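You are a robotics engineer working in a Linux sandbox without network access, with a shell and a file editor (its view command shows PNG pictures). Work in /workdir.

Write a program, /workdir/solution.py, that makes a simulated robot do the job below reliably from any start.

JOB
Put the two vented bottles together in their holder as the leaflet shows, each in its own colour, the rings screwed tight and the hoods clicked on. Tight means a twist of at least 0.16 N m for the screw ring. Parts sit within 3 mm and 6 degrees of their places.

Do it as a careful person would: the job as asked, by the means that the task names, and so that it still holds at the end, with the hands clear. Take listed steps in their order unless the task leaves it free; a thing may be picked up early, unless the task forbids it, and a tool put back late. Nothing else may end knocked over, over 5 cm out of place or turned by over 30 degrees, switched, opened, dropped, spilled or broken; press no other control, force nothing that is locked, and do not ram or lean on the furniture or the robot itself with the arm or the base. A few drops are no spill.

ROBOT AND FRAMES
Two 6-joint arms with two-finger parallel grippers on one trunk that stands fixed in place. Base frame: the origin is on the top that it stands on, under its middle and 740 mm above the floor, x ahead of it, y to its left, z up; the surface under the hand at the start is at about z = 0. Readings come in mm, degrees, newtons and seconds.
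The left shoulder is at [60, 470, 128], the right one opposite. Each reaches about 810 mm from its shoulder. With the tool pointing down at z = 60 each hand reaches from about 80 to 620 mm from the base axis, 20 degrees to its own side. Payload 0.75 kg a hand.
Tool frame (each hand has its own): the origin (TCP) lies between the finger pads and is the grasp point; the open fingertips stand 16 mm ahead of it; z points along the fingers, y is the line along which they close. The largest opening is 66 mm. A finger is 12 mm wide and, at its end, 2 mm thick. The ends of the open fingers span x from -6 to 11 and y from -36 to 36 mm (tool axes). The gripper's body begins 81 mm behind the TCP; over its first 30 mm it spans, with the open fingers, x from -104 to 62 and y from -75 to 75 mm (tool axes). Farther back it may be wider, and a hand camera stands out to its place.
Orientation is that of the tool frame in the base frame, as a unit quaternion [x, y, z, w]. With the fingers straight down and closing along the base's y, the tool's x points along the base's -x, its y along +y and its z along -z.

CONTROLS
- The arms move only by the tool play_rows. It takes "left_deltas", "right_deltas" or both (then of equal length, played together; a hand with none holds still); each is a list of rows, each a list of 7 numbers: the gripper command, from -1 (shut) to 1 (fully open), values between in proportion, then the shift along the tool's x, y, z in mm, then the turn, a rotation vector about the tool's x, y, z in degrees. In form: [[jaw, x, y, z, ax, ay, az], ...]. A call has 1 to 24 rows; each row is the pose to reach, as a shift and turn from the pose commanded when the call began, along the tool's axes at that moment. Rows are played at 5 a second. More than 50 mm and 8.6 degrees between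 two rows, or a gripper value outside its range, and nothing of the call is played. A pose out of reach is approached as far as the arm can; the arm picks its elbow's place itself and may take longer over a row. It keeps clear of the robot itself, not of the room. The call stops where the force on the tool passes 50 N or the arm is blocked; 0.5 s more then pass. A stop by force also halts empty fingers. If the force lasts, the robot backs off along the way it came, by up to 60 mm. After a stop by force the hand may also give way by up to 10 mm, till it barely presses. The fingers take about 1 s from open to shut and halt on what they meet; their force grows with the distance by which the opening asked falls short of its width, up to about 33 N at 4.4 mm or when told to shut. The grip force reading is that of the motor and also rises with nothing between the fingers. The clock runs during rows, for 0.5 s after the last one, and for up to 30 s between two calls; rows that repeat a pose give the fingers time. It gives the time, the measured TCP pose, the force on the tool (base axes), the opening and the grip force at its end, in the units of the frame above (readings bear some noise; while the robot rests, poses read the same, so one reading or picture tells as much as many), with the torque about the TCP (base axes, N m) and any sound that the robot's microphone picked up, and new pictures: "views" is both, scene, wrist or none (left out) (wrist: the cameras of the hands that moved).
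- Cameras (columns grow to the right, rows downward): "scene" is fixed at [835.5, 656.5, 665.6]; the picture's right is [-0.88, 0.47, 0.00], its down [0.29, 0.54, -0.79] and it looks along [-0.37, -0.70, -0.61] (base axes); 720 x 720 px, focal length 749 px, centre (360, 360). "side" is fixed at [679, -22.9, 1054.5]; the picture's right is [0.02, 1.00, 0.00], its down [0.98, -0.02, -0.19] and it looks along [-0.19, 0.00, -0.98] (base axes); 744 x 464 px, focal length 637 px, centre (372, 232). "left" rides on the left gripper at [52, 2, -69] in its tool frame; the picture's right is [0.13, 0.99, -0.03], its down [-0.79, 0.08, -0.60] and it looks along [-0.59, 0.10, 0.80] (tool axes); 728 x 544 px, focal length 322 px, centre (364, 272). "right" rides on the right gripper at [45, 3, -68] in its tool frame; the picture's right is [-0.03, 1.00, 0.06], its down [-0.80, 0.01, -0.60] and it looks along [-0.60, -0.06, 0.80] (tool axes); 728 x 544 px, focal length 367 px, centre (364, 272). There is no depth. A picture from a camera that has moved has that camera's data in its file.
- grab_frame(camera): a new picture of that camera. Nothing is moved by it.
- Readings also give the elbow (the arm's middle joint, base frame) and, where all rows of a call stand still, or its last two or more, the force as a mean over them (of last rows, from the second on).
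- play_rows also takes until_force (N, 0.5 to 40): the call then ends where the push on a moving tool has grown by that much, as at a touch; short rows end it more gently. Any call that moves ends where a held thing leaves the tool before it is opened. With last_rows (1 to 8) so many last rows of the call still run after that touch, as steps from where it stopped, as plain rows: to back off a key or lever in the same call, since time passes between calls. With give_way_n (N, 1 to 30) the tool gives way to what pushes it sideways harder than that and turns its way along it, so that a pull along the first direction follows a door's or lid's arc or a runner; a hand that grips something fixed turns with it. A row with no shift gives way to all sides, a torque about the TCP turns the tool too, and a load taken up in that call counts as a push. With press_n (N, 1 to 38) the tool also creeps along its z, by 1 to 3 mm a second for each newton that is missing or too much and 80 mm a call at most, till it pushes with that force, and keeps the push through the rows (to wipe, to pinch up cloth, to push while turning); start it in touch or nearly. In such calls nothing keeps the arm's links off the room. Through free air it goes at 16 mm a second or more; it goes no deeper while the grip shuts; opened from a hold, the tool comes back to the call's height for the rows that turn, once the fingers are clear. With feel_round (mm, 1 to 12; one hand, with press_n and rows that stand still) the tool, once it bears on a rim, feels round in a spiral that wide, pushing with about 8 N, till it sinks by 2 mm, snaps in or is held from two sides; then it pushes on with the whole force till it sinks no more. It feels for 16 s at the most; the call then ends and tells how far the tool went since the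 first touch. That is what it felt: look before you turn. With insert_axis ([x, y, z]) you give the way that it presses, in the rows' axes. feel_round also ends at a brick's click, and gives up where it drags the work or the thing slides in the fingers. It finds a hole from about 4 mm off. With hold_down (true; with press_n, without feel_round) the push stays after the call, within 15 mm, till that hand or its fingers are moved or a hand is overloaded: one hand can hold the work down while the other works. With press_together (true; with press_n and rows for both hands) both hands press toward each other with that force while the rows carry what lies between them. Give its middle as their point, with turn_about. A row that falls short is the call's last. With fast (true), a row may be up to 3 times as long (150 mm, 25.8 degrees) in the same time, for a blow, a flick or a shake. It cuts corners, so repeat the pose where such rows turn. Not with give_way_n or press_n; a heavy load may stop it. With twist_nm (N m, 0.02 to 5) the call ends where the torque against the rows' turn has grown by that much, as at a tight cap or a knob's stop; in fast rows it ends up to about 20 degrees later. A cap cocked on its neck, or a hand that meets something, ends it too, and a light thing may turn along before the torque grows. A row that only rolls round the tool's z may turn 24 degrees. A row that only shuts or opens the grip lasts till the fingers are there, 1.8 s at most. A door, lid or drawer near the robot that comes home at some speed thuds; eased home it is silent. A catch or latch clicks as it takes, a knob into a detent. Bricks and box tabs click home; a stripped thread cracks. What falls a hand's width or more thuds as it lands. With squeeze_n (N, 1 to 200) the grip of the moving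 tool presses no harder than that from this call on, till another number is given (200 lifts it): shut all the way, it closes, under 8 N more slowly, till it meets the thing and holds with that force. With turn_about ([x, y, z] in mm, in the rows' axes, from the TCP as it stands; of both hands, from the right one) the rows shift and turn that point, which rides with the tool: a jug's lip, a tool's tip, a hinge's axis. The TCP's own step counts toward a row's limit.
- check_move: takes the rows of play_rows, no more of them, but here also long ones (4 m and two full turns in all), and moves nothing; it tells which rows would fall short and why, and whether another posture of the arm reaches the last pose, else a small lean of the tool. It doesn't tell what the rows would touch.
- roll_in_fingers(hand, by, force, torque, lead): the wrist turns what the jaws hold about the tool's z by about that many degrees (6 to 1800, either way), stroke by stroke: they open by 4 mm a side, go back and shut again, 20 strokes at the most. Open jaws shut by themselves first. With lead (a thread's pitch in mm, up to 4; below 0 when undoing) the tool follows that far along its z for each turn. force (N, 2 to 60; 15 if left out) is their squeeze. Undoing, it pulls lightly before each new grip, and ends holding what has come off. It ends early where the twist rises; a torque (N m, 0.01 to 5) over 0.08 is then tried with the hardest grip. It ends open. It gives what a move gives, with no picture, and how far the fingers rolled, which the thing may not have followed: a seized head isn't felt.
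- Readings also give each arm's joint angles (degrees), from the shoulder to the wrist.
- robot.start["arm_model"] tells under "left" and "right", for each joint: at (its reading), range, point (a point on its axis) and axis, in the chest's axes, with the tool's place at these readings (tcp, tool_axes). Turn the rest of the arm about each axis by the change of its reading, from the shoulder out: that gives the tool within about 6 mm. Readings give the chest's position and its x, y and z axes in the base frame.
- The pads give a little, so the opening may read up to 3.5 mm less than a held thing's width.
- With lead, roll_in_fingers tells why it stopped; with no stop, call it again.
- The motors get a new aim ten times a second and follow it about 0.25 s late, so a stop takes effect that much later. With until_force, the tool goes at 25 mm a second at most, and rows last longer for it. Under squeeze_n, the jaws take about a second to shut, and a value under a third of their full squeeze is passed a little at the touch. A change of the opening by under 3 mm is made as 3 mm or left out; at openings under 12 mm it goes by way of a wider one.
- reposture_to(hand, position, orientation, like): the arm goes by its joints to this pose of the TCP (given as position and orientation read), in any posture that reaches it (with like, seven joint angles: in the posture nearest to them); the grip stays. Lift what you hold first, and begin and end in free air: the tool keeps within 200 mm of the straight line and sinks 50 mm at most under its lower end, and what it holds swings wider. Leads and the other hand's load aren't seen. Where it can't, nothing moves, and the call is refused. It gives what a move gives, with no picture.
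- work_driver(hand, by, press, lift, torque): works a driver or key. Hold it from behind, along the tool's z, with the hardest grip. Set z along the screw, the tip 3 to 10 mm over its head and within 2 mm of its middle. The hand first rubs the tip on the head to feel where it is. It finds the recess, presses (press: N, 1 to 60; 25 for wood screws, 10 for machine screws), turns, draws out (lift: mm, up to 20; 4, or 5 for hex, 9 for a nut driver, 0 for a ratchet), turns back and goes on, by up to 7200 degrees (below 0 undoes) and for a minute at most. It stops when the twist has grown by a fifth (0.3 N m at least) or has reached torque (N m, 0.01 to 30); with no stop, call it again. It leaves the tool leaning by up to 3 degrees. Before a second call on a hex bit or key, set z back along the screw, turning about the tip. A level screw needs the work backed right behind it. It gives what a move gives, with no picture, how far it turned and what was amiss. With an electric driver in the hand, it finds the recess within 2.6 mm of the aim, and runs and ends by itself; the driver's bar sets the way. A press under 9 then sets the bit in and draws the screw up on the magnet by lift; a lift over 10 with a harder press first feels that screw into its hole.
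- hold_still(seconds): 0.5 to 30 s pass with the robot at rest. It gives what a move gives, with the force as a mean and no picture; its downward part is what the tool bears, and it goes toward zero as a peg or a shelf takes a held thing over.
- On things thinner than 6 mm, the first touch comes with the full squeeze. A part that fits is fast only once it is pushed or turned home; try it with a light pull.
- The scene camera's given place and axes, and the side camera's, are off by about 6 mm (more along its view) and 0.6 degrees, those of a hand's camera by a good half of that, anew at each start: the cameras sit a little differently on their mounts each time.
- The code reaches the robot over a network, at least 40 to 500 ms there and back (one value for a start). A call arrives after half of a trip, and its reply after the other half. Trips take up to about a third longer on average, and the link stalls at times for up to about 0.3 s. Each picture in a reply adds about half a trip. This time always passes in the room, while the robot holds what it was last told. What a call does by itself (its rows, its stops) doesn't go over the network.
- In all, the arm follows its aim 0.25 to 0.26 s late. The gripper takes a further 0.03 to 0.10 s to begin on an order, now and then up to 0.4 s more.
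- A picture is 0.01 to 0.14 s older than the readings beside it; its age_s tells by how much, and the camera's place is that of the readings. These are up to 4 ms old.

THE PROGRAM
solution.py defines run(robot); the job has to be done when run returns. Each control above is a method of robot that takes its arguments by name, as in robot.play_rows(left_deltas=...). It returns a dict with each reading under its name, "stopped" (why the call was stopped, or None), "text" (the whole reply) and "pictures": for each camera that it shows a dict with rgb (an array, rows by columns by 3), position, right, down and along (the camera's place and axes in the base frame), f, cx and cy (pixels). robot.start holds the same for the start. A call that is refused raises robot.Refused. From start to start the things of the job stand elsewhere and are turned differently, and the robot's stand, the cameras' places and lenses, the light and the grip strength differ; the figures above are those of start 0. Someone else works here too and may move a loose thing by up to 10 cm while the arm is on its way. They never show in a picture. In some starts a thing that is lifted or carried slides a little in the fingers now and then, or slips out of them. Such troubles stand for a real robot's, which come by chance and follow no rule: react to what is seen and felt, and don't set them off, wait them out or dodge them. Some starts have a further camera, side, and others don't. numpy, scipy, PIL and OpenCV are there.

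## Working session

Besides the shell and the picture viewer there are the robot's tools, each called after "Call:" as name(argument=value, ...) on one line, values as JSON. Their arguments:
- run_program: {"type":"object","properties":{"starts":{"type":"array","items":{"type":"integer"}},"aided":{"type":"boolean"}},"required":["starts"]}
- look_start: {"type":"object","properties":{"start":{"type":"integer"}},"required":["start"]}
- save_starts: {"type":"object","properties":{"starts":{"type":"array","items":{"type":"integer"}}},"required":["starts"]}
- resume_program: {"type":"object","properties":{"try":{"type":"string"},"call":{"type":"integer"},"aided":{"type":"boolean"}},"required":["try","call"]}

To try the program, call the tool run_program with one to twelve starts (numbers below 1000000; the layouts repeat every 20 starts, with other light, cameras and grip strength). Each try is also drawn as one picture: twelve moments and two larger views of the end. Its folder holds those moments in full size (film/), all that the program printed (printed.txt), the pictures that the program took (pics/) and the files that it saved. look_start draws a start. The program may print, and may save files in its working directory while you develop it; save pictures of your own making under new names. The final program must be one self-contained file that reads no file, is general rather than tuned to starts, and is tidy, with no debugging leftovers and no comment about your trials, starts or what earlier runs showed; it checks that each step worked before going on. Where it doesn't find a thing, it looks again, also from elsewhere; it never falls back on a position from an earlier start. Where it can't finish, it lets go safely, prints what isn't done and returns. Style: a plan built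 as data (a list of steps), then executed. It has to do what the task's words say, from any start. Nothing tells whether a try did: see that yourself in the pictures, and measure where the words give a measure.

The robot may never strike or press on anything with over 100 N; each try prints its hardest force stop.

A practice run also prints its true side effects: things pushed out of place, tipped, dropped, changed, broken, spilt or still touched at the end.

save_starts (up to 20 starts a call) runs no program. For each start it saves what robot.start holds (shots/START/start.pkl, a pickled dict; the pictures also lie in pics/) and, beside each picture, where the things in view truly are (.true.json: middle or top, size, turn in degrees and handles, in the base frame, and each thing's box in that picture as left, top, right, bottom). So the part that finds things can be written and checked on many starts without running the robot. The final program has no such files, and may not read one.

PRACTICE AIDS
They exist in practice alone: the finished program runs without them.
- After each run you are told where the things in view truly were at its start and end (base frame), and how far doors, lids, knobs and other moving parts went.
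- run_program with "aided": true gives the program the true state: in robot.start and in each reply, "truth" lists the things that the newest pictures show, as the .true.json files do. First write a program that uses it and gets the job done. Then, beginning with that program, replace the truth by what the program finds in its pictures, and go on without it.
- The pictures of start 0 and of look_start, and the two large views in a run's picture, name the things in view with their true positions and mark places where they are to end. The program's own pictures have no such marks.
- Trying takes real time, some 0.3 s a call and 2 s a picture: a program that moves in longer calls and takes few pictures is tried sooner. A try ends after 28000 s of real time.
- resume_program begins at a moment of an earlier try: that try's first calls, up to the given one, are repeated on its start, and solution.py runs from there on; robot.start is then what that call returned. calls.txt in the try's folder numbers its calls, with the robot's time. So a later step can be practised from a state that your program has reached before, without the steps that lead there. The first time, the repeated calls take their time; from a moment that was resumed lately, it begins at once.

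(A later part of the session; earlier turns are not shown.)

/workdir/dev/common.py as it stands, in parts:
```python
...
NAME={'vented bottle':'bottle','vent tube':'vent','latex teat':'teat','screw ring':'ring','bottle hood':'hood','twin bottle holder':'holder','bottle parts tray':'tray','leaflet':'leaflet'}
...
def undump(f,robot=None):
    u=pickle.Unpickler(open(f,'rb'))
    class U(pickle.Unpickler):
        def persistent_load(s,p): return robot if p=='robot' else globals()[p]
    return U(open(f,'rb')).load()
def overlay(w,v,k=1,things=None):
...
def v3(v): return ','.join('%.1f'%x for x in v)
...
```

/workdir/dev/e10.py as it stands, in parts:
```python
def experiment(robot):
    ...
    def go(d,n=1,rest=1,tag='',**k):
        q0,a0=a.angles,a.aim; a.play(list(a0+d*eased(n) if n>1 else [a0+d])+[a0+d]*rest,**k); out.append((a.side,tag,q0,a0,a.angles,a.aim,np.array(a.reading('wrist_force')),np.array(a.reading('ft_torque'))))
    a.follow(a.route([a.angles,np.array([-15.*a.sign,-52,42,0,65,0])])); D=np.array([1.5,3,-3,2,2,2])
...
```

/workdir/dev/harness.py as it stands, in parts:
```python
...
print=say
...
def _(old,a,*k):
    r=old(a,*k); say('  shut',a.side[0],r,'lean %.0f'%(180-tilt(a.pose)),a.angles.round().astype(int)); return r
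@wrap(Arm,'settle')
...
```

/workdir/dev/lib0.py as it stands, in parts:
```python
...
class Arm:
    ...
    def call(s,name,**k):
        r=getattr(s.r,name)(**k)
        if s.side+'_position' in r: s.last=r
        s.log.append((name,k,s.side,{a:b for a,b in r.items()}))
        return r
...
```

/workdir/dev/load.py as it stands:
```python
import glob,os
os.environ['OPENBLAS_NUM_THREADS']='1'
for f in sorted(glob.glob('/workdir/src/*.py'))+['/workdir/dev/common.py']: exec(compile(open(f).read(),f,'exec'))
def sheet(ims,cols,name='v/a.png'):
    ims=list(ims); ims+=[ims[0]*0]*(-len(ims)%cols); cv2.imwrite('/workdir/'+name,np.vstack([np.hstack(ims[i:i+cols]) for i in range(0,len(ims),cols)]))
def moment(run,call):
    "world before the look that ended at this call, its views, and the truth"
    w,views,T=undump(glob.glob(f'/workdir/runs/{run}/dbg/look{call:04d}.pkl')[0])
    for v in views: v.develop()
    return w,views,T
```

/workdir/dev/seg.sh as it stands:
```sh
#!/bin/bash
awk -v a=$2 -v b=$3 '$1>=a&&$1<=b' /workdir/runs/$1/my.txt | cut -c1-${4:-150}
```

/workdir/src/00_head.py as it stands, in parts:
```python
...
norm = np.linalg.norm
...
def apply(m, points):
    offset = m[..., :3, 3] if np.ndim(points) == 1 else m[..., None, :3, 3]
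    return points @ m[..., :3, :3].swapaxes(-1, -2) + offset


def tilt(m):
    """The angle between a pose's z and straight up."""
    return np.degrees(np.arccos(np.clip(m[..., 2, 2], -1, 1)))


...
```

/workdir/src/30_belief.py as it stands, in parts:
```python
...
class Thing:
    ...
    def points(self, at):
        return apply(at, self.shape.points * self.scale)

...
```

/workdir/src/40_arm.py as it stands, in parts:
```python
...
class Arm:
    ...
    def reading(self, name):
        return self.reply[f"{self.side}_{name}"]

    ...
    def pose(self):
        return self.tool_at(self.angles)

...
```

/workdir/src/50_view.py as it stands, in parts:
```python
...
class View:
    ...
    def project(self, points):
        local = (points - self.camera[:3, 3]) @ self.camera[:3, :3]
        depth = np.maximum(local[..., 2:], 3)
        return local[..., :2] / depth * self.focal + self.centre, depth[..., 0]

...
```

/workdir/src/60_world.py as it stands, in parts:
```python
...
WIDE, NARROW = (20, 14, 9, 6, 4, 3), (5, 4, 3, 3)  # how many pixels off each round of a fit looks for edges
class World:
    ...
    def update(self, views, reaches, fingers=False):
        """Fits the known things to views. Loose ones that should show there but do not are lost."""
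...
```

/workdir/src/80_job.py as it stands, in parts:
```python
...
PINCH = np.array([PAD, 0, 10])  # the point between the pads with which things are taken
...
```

View /workdir/v/a.png

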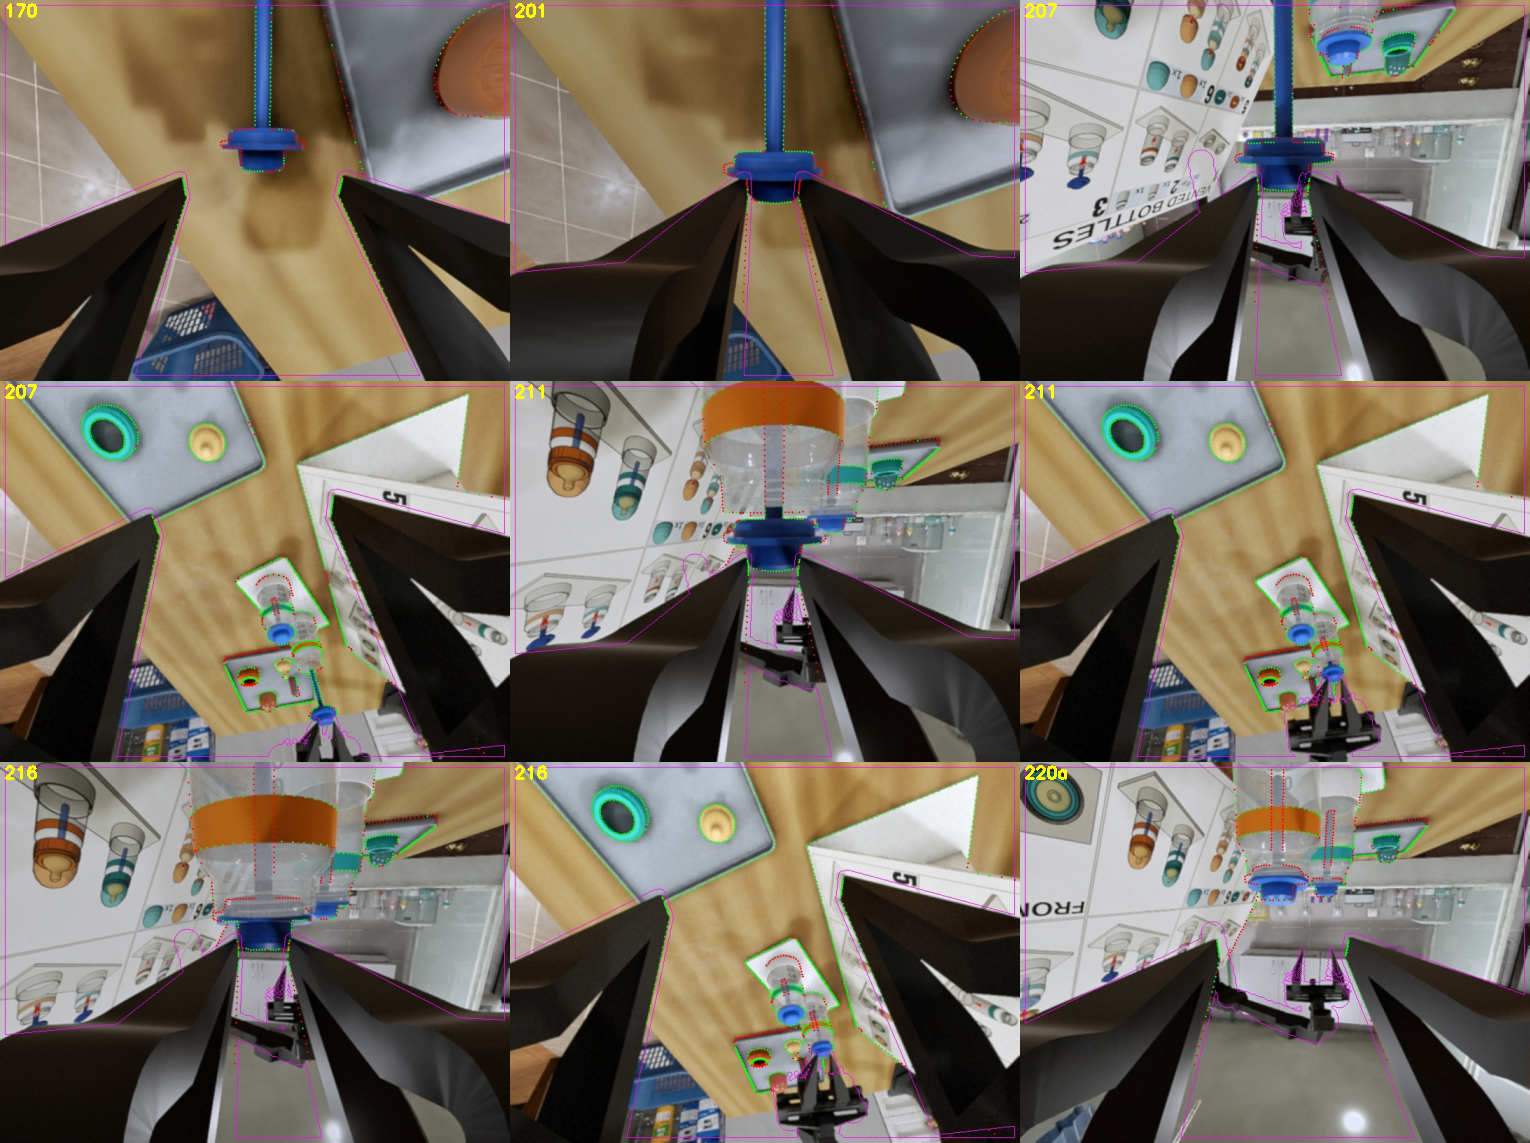

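```bash
cd /workdir && cat > dev/rel.py <<'EOF'
"rel.py RUN a b shape: per look, believed (before look) and true pose of a part relative to its bottle"
from load import *
run,a,b,name=sys.argv[1],int(sys.argv[2]),int(sys.argv[3]),sys.argv[4]
for f in sorted(glob.glob(f'/workdir/runs/{run}/dbg/look*.pkl')):
    n=int(f[-8:-4])
    if not a<=n<=b: continue
    w,views,T=undump(f); B=[t for t in T if NAME.get(t['name'])=='bottle']; P=[t for t in T if NAME.get(t['name'])==name]
    arm=min(w.arms,key=lambda a:a.pose[2,3])
    if not B or not P: continue
    p=min(P,key=lambda t:norm(t['centre']-arm.pose[:3,3])); bt=min(B,key=lambda t:norm(np.subtract(t['centre'],p['centre'])))
    d=np.subtract(p['centre'],bt['centre']); sh=globals()[name.upper()]
    if norm(d[:2])<40: print(n,arm.side[0],'true off',v3(d[:2]),'foot %.1f'%((d[2])/w.scale+49.5-sh.height/2),'tilt',p['tilt'],bt['tilt'],'w',arm.reading('width'),'lean %.0f'%(180-tilt(arm.pose)),'pinch %.1f'%((apply(arm.pose,PINCH)[2]-w.table.height)/w.scale-8),'F',arm.reading('wrist_force'))
EOF
python3 dev/rel.py 017_start19 480 690 hood; dev/seg.sh 017_start19 473 690 | grep 'shut\|snap\|fits' | cut -c1-40 | tr '\n' ';'; echo; python3 dev/rel.py 017_start15 580 622 hood; python3 dev/rel.py 017_start2 470 700 hood;  python3 dev/rel.py 017_start4 425 515 hood
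```

```text
492 r true off 0.0,2.0 foot 153.7 tilt 0 0 w 48.7 lean 0 pinch 164.6 F [1.6, 2.0, 0.5]
497 r true off -2.0,-2.0 foot 119.9 tilt 3 0 w 50.5 lean 3 pinch 131.7 F [0.3, -0.4, 1.9]
502 r true off -4.0,-4.0 foot 109.0 tilt 8 0 w 50.5 lean 5 pinch 118.6 F [-5.5, -8.7, 5.5]
515 r true off 0.0,0.0 foot 108.0 tilt 0 0 w 66.0 lean 5 pinch 183.4 F [-7.6, -8.3, -4.4]
517 r true off 0.0,0.0 foot 108.0 tilt 0 0 w 66.0 lean 5 pinch 183.3 F [-7.6, -8.3, -4.4]
519 r true off 0.0,0.0 foot 108.0 tilt 0 0 w 66.0 lean 9 pinch 178.4 F [6.2, 7.6, 3.0]
521 r true off 0.0,0.0 foot 108.0 tilt 0 0 w 66.0 lean 8 pinch 139.8 F [0.3, 1.4, 2.3]
525 r true off 0.0,0.0 foot 126.8 tilt 0 0 w 50.3 lean 9 pinch 132.3 F [0.9, -0.6, -2.9]
529 r true off -2.0,-2.0 foot 152.7 tilt 2 0 w 48.4 lean 11 pinch 158.0 F [3.5, 5.2, 2.4]
533 r true off -2.0,-3.0 foot 119.9 tilt 4 0 w 50.2 lean 6 pinch 125.0 F [-3.8, -6.2, -1.5]
542 r true off -2.0,-4.0 foot 110.0 tilt 7 1 w 50.2 lean 5 pinch 115.1 F [-2.7, -4.0, 9.6]
555 r true off -6.0,-10.0 foot 108.0 tilt 18 0 w 65.8 lean 4 pinch 178.0 F [0.1, -1.0, -4.0]
557 r true off -6.0,-10.0 foot 108.0 tilt 18 0 w 65.8 lean 4 pinch 178.0 F [0.1, -1.0, -4.0]
569 r true off -6.0,-10.0 foot 108.0 tilt 18 0 w 65.8 lean 8 pinch 181.4 F [-2.0, -0.5, 0.5]
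571 r true off -6.0,-10.0 foot 108.0 tilt 18 0 w 65.8 lean 9 pinch 138.7 F [-6.2, -7.2, -2.7]
575 r true off -7.0,-9.0 foot 127.9 tilt 18 0 w 51.6 lean 9 pinch 136.0 F [-0.9, -0.7, -5.0]
579 r true off -3.0,0.0 foot 156.7 tilt 21 0 w 51.6 lean 1 pinch 164.8 F [-1.3, -2.6, -0.7]
584 r true off -2.0,1.0 foot 122.9 tilt 12 0 w 51.4 lean 11 pinch 131.2 F [-0.2, 0.4, 1.5]
593 r true off 1.0,1.0 foot 108.0 tilt 1 0 w 50.2 lean 15 pinch 114.0 F [-4.6, -6.1, 4.5]
606 r true off 0.0,0.0 foot 108.0 tilt 0 0 w 65.8 lean 15 pinch 176.6 F [-7.8, -7.6, -4.0]
608 r true off 0.0,0.0 foot 108.0 tilt 0 0 w 65.8 lean 15 pinch 176.5 F [-7.8, -7.6, -4.0]
610 r true off 0.0,0.0 foot 108.0 tilt 0 0 w 65.8 lean 2 pinch 181.8 F [5.7, 7.6, 2.4]
612 r true off 0.0,0.0 foot 108.0 tilt 0 0 w 65.8 lean 2 pinch 143.2 F [1.4, 0.8, 2.6]
616 r true off 0.0,1.0 foot 126.9 tilt 0 0 w 50.6 lean 1 pinch 134.4 F [1.2, 0.6, -3.5]
621 r true off 2.0,-1.0 foot 153.7 tilt 2 0 w 50.6 lean 1 pinch 161.4 F [1.2, 0.7, 2.2]
625 r true off 0.0,0.0 foot 118.9 tilt 3 0 w 50.6 lean 2 pinch 126.4 F [2.1, 2.3, 1.2]
630 r true off 0.0,1.0 foot 108.0 tilt 2 0 w 50.6 lean 4 pinch 115.1 F [-2.0, -5.0, 3.9]
643 r true off 0.0,0.0 foot 107.0 tilt 0 0 w 66.0 lean 4 pinch 176.6 F [-4.9, -6.6, -3.6]
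645 r true off 0.0,0.0 foot 107.0 tilt 0 0 w 66.0 lean 4 pinch 176.7 F [-4.9, -6.6, -3.6]
660 l true off 2.0,0.0 foot 152.7 tilt 2 0 w 48.7 lean 6 pinch 163.0 F [-6.2, 9.9, -4.0]
664 l true off 0.0,2.0 foot 117.9 tilt 4 0 w 50.6 lean 11 pinch 128.4 F [6.5, -8.3, 1.6]
672 l true off 1.0,1.0 foot 108.0 tilt 2 0 w 50.6 lean 10 pinch 118.4 F [-2.4, 3.6, 6.2]
685 l true off 0.0,0.0 foot 107.0 tilt 0 0 w 66.0 lean 9 pinch 180.5 F [0.3, 0.1, -3.6]
687 l true off 0.0,0.0 foot 107.0 tilt 0 0 w 66.0 lean 9 pinch 180.5 F [0.3, 0.1, -3.6]
690 r true off 0.0,0.0 foot 107.0 tilt 0 0 w 66.0 lean 10 pinch 126.6 F [-5.1, -5.4, -2.0]
473   fits orange ring 0.2,-0.3,-0.1 t1.;485   shut r 48.7 lean 0 [ 10 -46  72   ;502   fits teal hood -0.4,-1.5,-0.7 t0.1;503   shut r 50.5 lean 5 [ 51 -49  55   ;505   shut r 50.3 lean 5 [ 51 -49  55   ;507   shut r 50.2 lean 5 [ 51 -49  55   ;509   shut r 50.2 lean 5 [ 51 -49  55   ;517   fits teal hood -1.0,0.7,-1.9 t0.7 ;523   shut r 50.3 lean 10 [ 52 -59  71  ;542   fits teal hood 1.6,-1.5,1.6 t1.5 0;543   shut r 50.2 lean 5 [ 52 -56  66   ;545   shut r 50.0 lean 4 [ 52 -56  66   ;547   shut r 49.7 lean 4 [ 52 -55  66   ;549   shut r 49.7 lean 4 [ 52 -56  66   ;573   shut r 51.6 lean 9 [ 48 -52  59   ;593   fits teal hood -0.8,1.0,0.9 t2.2 0;594   shut r 50.2 lean 15 [ 45 -48  55  ;596   shut r 50.2 lean 15 [ 45 -48  55  ;598   shut r 49.8 lean 15 [ 45 -48  55  ;600   shut r 49.8 lean 15 [ 45 -48  55  ;608   fits teal hood -0.8,0.7,0.5 t1.8 0;614   shut r 50.6 lean 1 [ 51 -52  61   ;630   fits teal hood -1.0,-0.8,-0.2 t1.7;631   shut r 50.6 lean 4 [ 54 -52  60  -;633   shut r 50.4 lean 4 [ 54 -52  60  -;635   shut r 50.2 lean 4 [ 54 -52  60  -;637   shut r 50.2 lean 4 [ 54 -52  60  -;638    # play_rows ['heard: snap'] None;645   fits teal hood -0.5,0.7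,-2.7 t2.3 ;654   shut l 48.8 lean 8 [-27 -51  80   ;672   fits orange hood -1.0,-2.6,1.8 t1.;673   shut l 50.6 lean 10 [-56 -47  51  ;675   shut l 50.5 lean 9 [-56 -46  51   ;677   shut l 50.3 lean 9 [-56 -46  51   ;679   shut l 50.3 lean 9 [-56 -47  51   ;680    # play_rows ['heard: snap'] None;687   fits orange hood -1.6,0.2,1.5 t2.4;
585 r true off 1.0,0.0 foot 154.2 tilt 2 0 w 42.9 lean 2 pinch 166.2 F [8.1, 8.5, 2.7]
590 r true off 1.0,-2.0 foot 120.6 tilt 4 0 w 45.9 lean 3 pinch 132.8 F [1.7, 2.6, -1.4]
597 r true off -2.0,1.0 foot 110.9 tilt 2 1 w 45.9 lean 3 pinch 123.5 F [-3.2, -2.9, 9.9]
610 r true off 14.0,-13.0 foot 113.0 tilt 41 0 w 65.9 lean 4 pinch 190.9 F [-7.1, -8.0, -4.2]
612 r true off 14.0,-13.0 foot 113.0 tilt 41 0 w 65.9 lean 4 pinch 190.9 F [-7.1, -8.0, -4.2]
479 r true off 2.0,2.0 foot 156.5 tilt 3 0 w 43.7 lean 6 pinch 167.8 F [7.5, 10.0, 2.4]
483 r true off -2.0,-2.0 foot 122.0 tilt 2 0 w 46.2 lean 7 pinch 133.2 F [1.8, 3.1, -1.7]
487 r true off 1.0,1.0 foot 109.1 tilt 2 0 w 46.2 lean 6 pinch 120.1 F [-2.2, -4.0, 2.1]
500 r true off 0.0,0.0 foot 107.0 tilt 0 0 w 65.9 lean 6 pinch 188.3 F [0.5, -0.3, -2.9]
502 r true off 0.0,0.0 foot 107.0 tilt 0 0 w 65.9 lean 6 pinch 188.4 F [0.5, -0.3, -2.9]
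515 l true off 1.0,-2.0 foot 152.2 tilt 5 0 w 43.7 lean 5 pinch 162.9 F [2.4, -1.8, -2.5]
522 l true off -1.0,0.0 foot 118.8 tilt 1 0 w 46.2 lean 11 pinch 130.1 F [5.8, -7.9, 0.3]
529 l true off 0.0,0.0 foot 108.0 tilt 0 0 w 46.2 lean 11 pinch 119.5 F [-3.6, 5.1, 6.9]
542 l true off 0.0,0.0 foot 107.0 tilt 0 0 w 65.9 lean 10 pinch 190.6 F [-0.1, 0.3, -2.9]
544 l true off 0.0,0.0 foot 107.0 tilt 0 0 w 65.9 lean 10 pinch 190.6 F [-0.1, 0.3, -2.9]
546 l true off 0.0,0.0 foot 107.0 tilt 0 0 w 65.9 lean 8 pinch 188.9 F [-5.8, 7.4, -3.4]
548 l true off 0.0,0.0 foot 107.0 tilt 0 0 w 65.9 lean 9 pinch 144.9 F [0.7, -0.1, 3.1]
553 l true off 0.0,0.0 foot 107.0 tilt 0 0 w 46.2 lean 10 pinch 138.3 F [0.5, -0.5, -3.9]
557 l true off -1.0,3.0 foot 107.0 tilt 3 3 w 46.2 lean 13 pinch 161.4 F [3.0, -3.1, -2.3]
562 l true off 1.0,0.0 foot 107.0 tilt 0 0 w 46.2 lean 11 pinch 126.8 F [0.4, 0.0, 2.0]
569 l true off 1.0,-1.0 foot 107.0 tilt 2 2 w 46.2 lean 11 pinch 118.5 F [-3.9, 5.4, 8.0]
582 l true off 0.0,0.0 foot 107.0 tilt 0 0 w 65.9 lean 10 pinch 187.1 F [0.7, -0.5, -3.3]
584 l true off 0.0,0.0 foot 107.0 tilt 0 0 w 65.9 lean 10 pinch 187.1 F [0.7, -0.5, -3.3]
586 l true off 0.0,0.0 foot 107.0 tilt 0 0 w 65.9 lean 10 pinch 188.0 F [-5.0, 6.6, -3.3]
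588 l true off 0.0,0.0 foot 107.0 tilt 0 0 w 65.9 lean 10 pinch 141.8 F [2.0, -1.4, 1.9]
592 l true off -1.0,1.0 foot 107.0 tilt 1 1 w 47.4 lean 13 pinch 140.9 F [0.4, -1.0, -4.4]
596 l true off 3.0,4.0 foot 105.9 tilt 4 4 w 47.4 lean 11 pinch 164.5 F [3.8, -3.8, 1.7]
600 l true off 0.0,1.0 foot 107.0 tilt 1 1 w 47.0 lean 10 pinch 125.2 F [0.6, -0.1, 1.5]
607 l true off 1.0,0.0 foot 107.0 tilt 2 1 w 47.0 lean 10 pinch 120.4 F [-2.2, 2.9, 5.5]
620 l true off 0.0,0.0 foot 107.0 tilt 0 0 w 65.9 lean 9 pinch 183.8 F [0.1, -0.1, -3.2]
622 l true off 0.0,0.0 foot 107.0 tilt 0 0 w 65.9 lean 9 pinch 183.8 F [0.1, -0.1, -3.2]
624 l true off 0.0,0.0 foot 107.0 tilt 0 0 w 65.9 lean 11 pinch 188.3 F [5.7, -7.9, 1.9]
626 l true off 0.0,0.0 foot 107.0 tilt 0 0 w 65.9 lean 11 pinch 143.7 F [-0.7, 1.6, 1.5]
631 l true off 0.0,0.0 foot 107.0 tilt 0 0 w 46.7 lean 12 pinch 139.8 F [-0.1, 0.4, -4.0]
635 l true off -2.0,1.0 foot 107.0 tilt 2 2 w 46.7 lean 14 pinch 167.9 F [0.6, -1.2, -2.9]
639 l true off -1.0,-2.0 foot 107.0 tilt 1 1 w 46.7 lean 12 pinch 131.2 F [0.1, -0.2, 1.3]
645 l true off 1.0,-2.0 foot 107.0 tilt 2 2 w 46.7 lean 11 pinch 120.2 F [-2.7, 4.7, 5.5]
658 l true off 0.0,0.0 foot 107.0 tilt 0 0 w 65.9 lean 10 pinch 181.5 F [-0.8, 0.0, -3.8]
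660 l true off 0.0,0.0 foot 107.0 tilt 0 0 w 65.9 lean 10 pinch 181.4 F [-0.8, 0.0, -3.8]
662 l true off 0.0,0.0 foot 107.0 tilt 0 0 w 65.9 lean 9 pinch 190.0 F [-0.8, 1.6, -0.5]
664 l true off 0.0,0.0 foot 107.0 tilt 0 0 w 65.9 lean 10 pinch 145.4 F [0.9, -0.8, 2.4]
672 l true off 1.0,0.0 foot 107.0 tilt 1 1 w 47.7 lean 12 pinch 137.5 F [-0.2, 0.3, -4.7]
676 l true off 6.0,3.0 foot 107.0 tilt 6 6 w 47.7 lean 10 pinch 164.8 F [3.3, -4.8, 1.9]
681 l true off 8.0,0.0 foot 105.9 tilt 6 6 w 47.7 lean 10 pinch 140.0 F [1.0, 1.7, 9.6]
690 l true off 7.0,-4.0 foot 105.9 tilt 7 7 w 46.7 lean 11 pinch 134.5 F [-2.0, 2.4, 19.1]
694 l true off 8.0,-6.0 foot 105.9 tilt 8 8 w 46.7 lean 9 pinch 190.9 F [-6.5, 8.1, -3.3]
698 l true off 0.0,-3.0 foot 107.0 tilt 3 3 w 46.7 lean 15 pinch 157.3 F [3.2, -5.8, -0.9]
434 l true off 2.0,-1.0 foot 153.4 tilt 4 0 w 49.0 lean 25 pinch 164.5 F [-3.0, 3.8, -4.0]
438 l true off 2.0,1.0 foot 121.0 tilt 2 0 w 50.8 lean 26 pinch 131.6 F [4.8, -8.5, 0.1]
446 l true off 0.0,0.0 foot 108.2 tilt 3 0 w 50.8 lean 26 pinch 118.7 F [-3.1, 6.1, 1.1]
453 l true off 0.0,0.0 foot 106.2 tilt 0 0 w 65.7 lean 25 pinch 174.3 F [8.0, -10.3, 2.4]
455 l true off 0.0,0.0 foot 106.2 tilt 0 0 w 65.7 lean 25 pinch 174.4 F [8.0, -10.3, 2.4]
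469 r true off 0.0,5.0 foot 153.4 tilt 4 0 w 49.0 lean 25 pinch 166.2 F [3.0, 5.4, 0.5]
476 r true off -1.0,1.0 foot 120.0 tilt 1 0 w 50.8 lean 28 pinch 132.5 F [1.9, 2.0, -1.4]
485 r true off 0.0,3.0 foot 111.1 tilt 2 0 w 50.8 lean 28 pinch 123.6 F [1.2, 0.2, 6.9]
489 r true off 0.0,3.0 foot 167.2 tilt 2 0 w 50.8 lean 28 pinch 179.5 F [-5.5, -8.7, -4.0]
493 r true off 1.0,3.0 foot 154.4 tilt 1 0 w 50.8 lean 29 pinch 167.2 F [7.2, 10.6, 2.2]
499 r true off -1.0,0.0 foot 121.0 tilt 4 0 w 50.8 lean 33 pinch 133.2 F [5.7, 8.6, 0.6]
508 r true off 0.0,1.0 foot 106.2 tilt 1 1 w 50.8 lean 32 pinch 118.7 F [-3.0, -5.9, 4.5]
513 r true off 0.0,0.0 foot 106.2 tilt 0 0 w 65.7 lean 32 pinch 171.7 F [4.4, 7.4, 0.6]
515 r true off 0.0,0.0 foot 106.2 tilt 0 0 w 65.7 lean 32 pinch 171.7 F [4.4, 7.4, 0.6]
```

```bash
cd /workdir && dev/seg.sh 017_start19 473 502 | cut -c1-90; cat > dev/crop.py <<'EOF'
"crop.py RUN shape cols call[ab].. : zoom on the part nearest the low hand, after the look's fit"
from load import *
run,name,cols=sys.argv[1],sys.argv[2],int(sys.argv[3]); ims=[]
for c in sys.argv[4:]:
    if ':' in c: run,c=c.split(':')
    w,views,T=moment(run,int(c.rstrip('ab'))); w.update(views,WIDE); arm=min(w.arms,key=lambda a:a.pose[2,3])
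    x=min((p for p in w.things if p.shape.name==name),key=lambda p:norm(p.middle-arm.pose[:3,3]))
    for v in views[:1] if c[-1]=='a' else views[1:2] if c[-1]=='b' else views:
        P=v.project(x.points(x.pose))[0].clip(0,v.size); m=(P.min(0)+P.max(0))/2; h=max(np.ptp(P,axis=0).max()*.72,25); k=min(190/h,6)
        im=overlay(w,v,k); im=cv2.getRectSubPix(im,(380,380),tuple((m+.5)*k)); cv2.putText(im,c+v.arm.side[0],(4,16),0,.55,(0,255,255),2); ims.append(im)
sheet(ims,cols)
EOF
python3 dev/crop.py 017_start19 hood 4 479 487 492 497 502
```

```text
473   look l rin 2.0/0.73 [3.6,-1.4,1.9 t1/0] bot 0.9/0.63 [3.2,-1.6,1.6 t0/0] hol 1.3/0.9
473   fits orange ring 0.2,-0.3,-0.1 t1.5 2.0/0.73
473 == fit the right hood t=777 wall=1396
478   look r hoo 1.0/0.83 [1.6,-3.3,2.0 t0/0] tra 0.3/0.97 [1.2,-3.1,3.1 t0/0]
480   look r hoo 1.0/0.87 [1.8,-3.4,2.0 t0/0] tra 0.2/0.95 [1.1,-3.1,3.1 t0/0]
484   settle 3 0.1,0.7,-0.1 -> 0.2,0.0,-0.3,-0.2,-0.1
485   shut r 48.7 lean 0 [ 10 -46  72   0  64  12]
487   look r hoo 0.7/0.82 [1.3,-3.3,1.7 t1/0]
492   look l hoo 1.3/0.86 [3.9,-2.7,2.0 t2/0] tra 1.4/0.76 [3.7,-2.2,3.7 t0/0] rin 1.0/0.6
494   settle 2 2.8,4.8,-1.0 -> 0.5,0.4,-0.7,1.8,-1.4
497   look l hoo 1.3/0.88 [3.8,-2.7,1.9 t2/0] tra 1.3/0.72 [3.6,-2.2,3.8 t0/0] rin 1.0/0.6
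497   settle 0 0.3,-0.6,-0.6 -> 0.3,-0.6,-0.6,-0.2,0.2
502   look l hoo 1.2/0.91 [3.8,-2.6,1.9 t2/0] tra 1.3/0.73 [3.6,-2.1,3.8 t0/0] rin 1.0/0.6
502   fits teal hood -0.4,-1.5,-0.7 t0.1 0.4/0.74Traceback (most recent call last):
  File "/workdir/dev/crop.py", line 6, in <module>
    w,views,T=moment(run,int(c.rstrip('ab'))); w.update(views,WIDE); arm=min(w.arms,key=lambda a:a.pose[2,3])
              ~~~~~~^^^^^^^^^^^^^^^^^^^^^^^^^
  File "/workdir/dev/load.py", line 8, in moment
    w,views,T=undump(glob.glob(f'/workdir/runs/{run}/dbg/look{call:04d}.pkl')[0])
                     ~~~~~~~~~~~~~~~~~~~~~~~~~~~~~~~~~~~~~~~~~~~~~~~~~~~~~~~~^^^
IndexError: list index out of range
```

View /workdir/v/a.png

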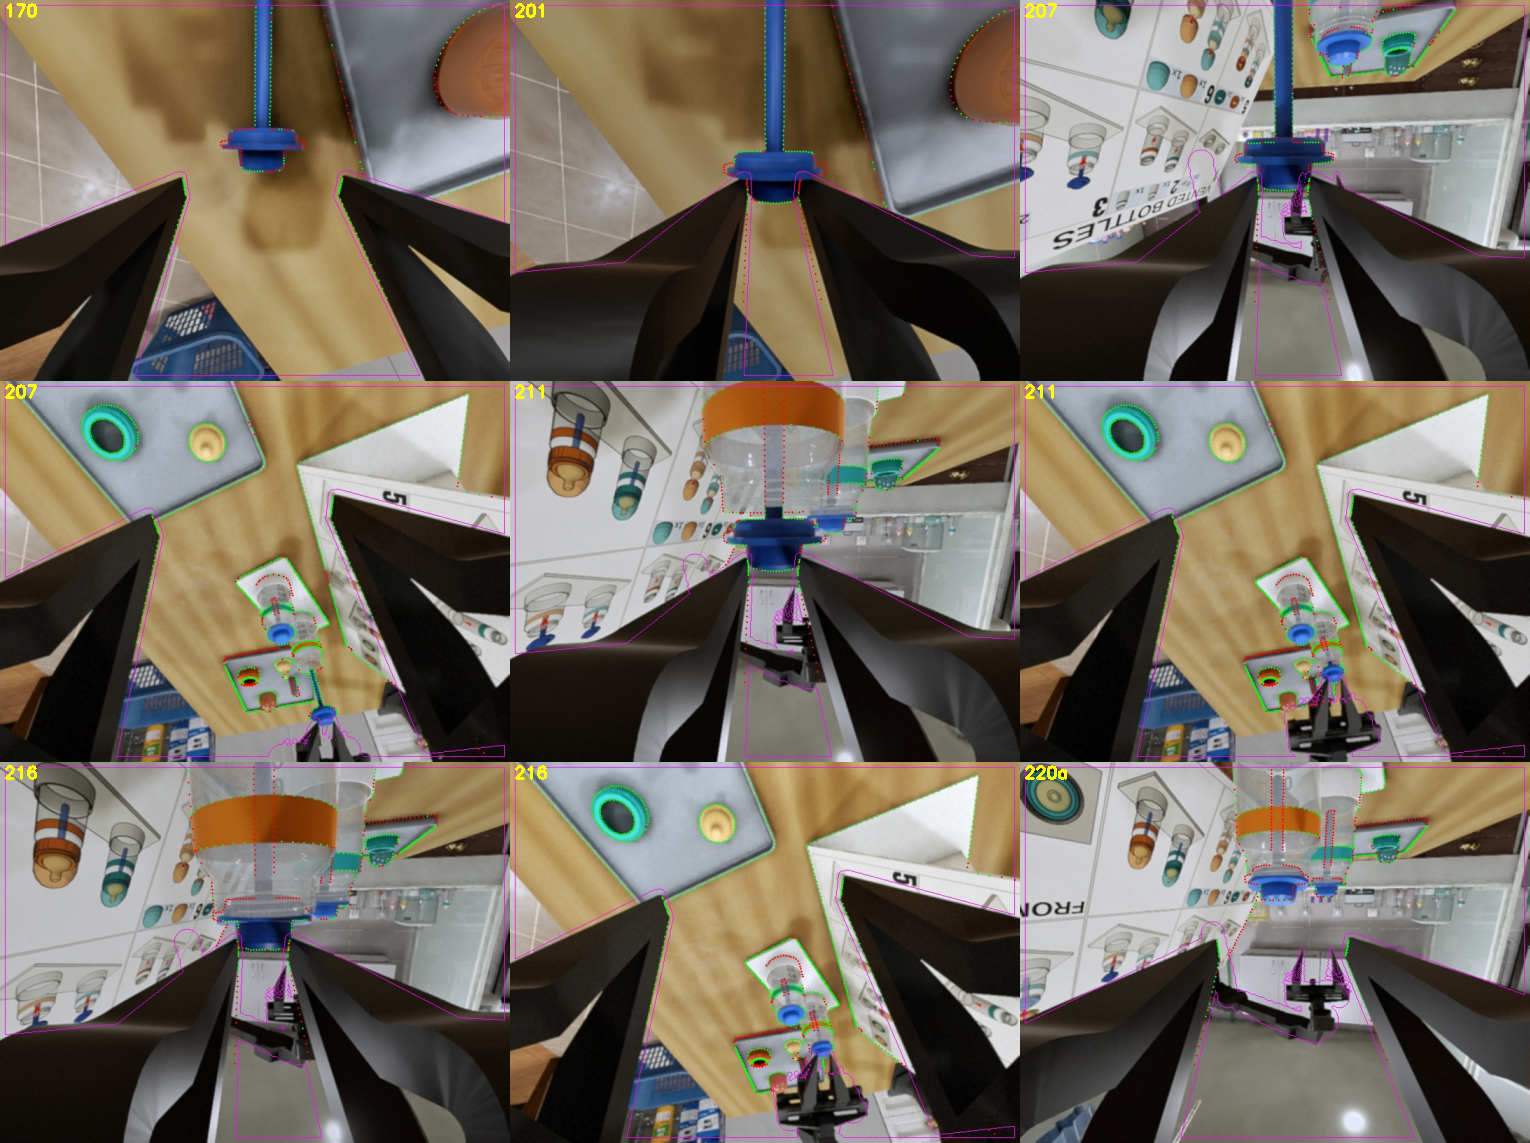

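```bash
cd /workdir && wc -l src/* && cat build.sh
```

```text
  120 src/00_head.py
   59 src/10_kin.py
  104 src/20_shapes.py
  142 src/30_belief.py
  240 src/40_arm.py
  248 src/50_view.py
  281 src/60_world.py
  112 src/70_planner.py
  413 src/80_job.py
   57 src/90_plan.py
 1776 total
#!/bin/bash
cd /workdir
if [ -z "$1" ]; then cat src/*.py > solution.py; else cat src/*.py dev/common.py dev/harness.py dev/$1.py > solution.py; fi
if [ -n "$2" ]; then echo "RESUME=('$2',$3)" >> solution.py; fi
python3 -m py_compile solution.py
```

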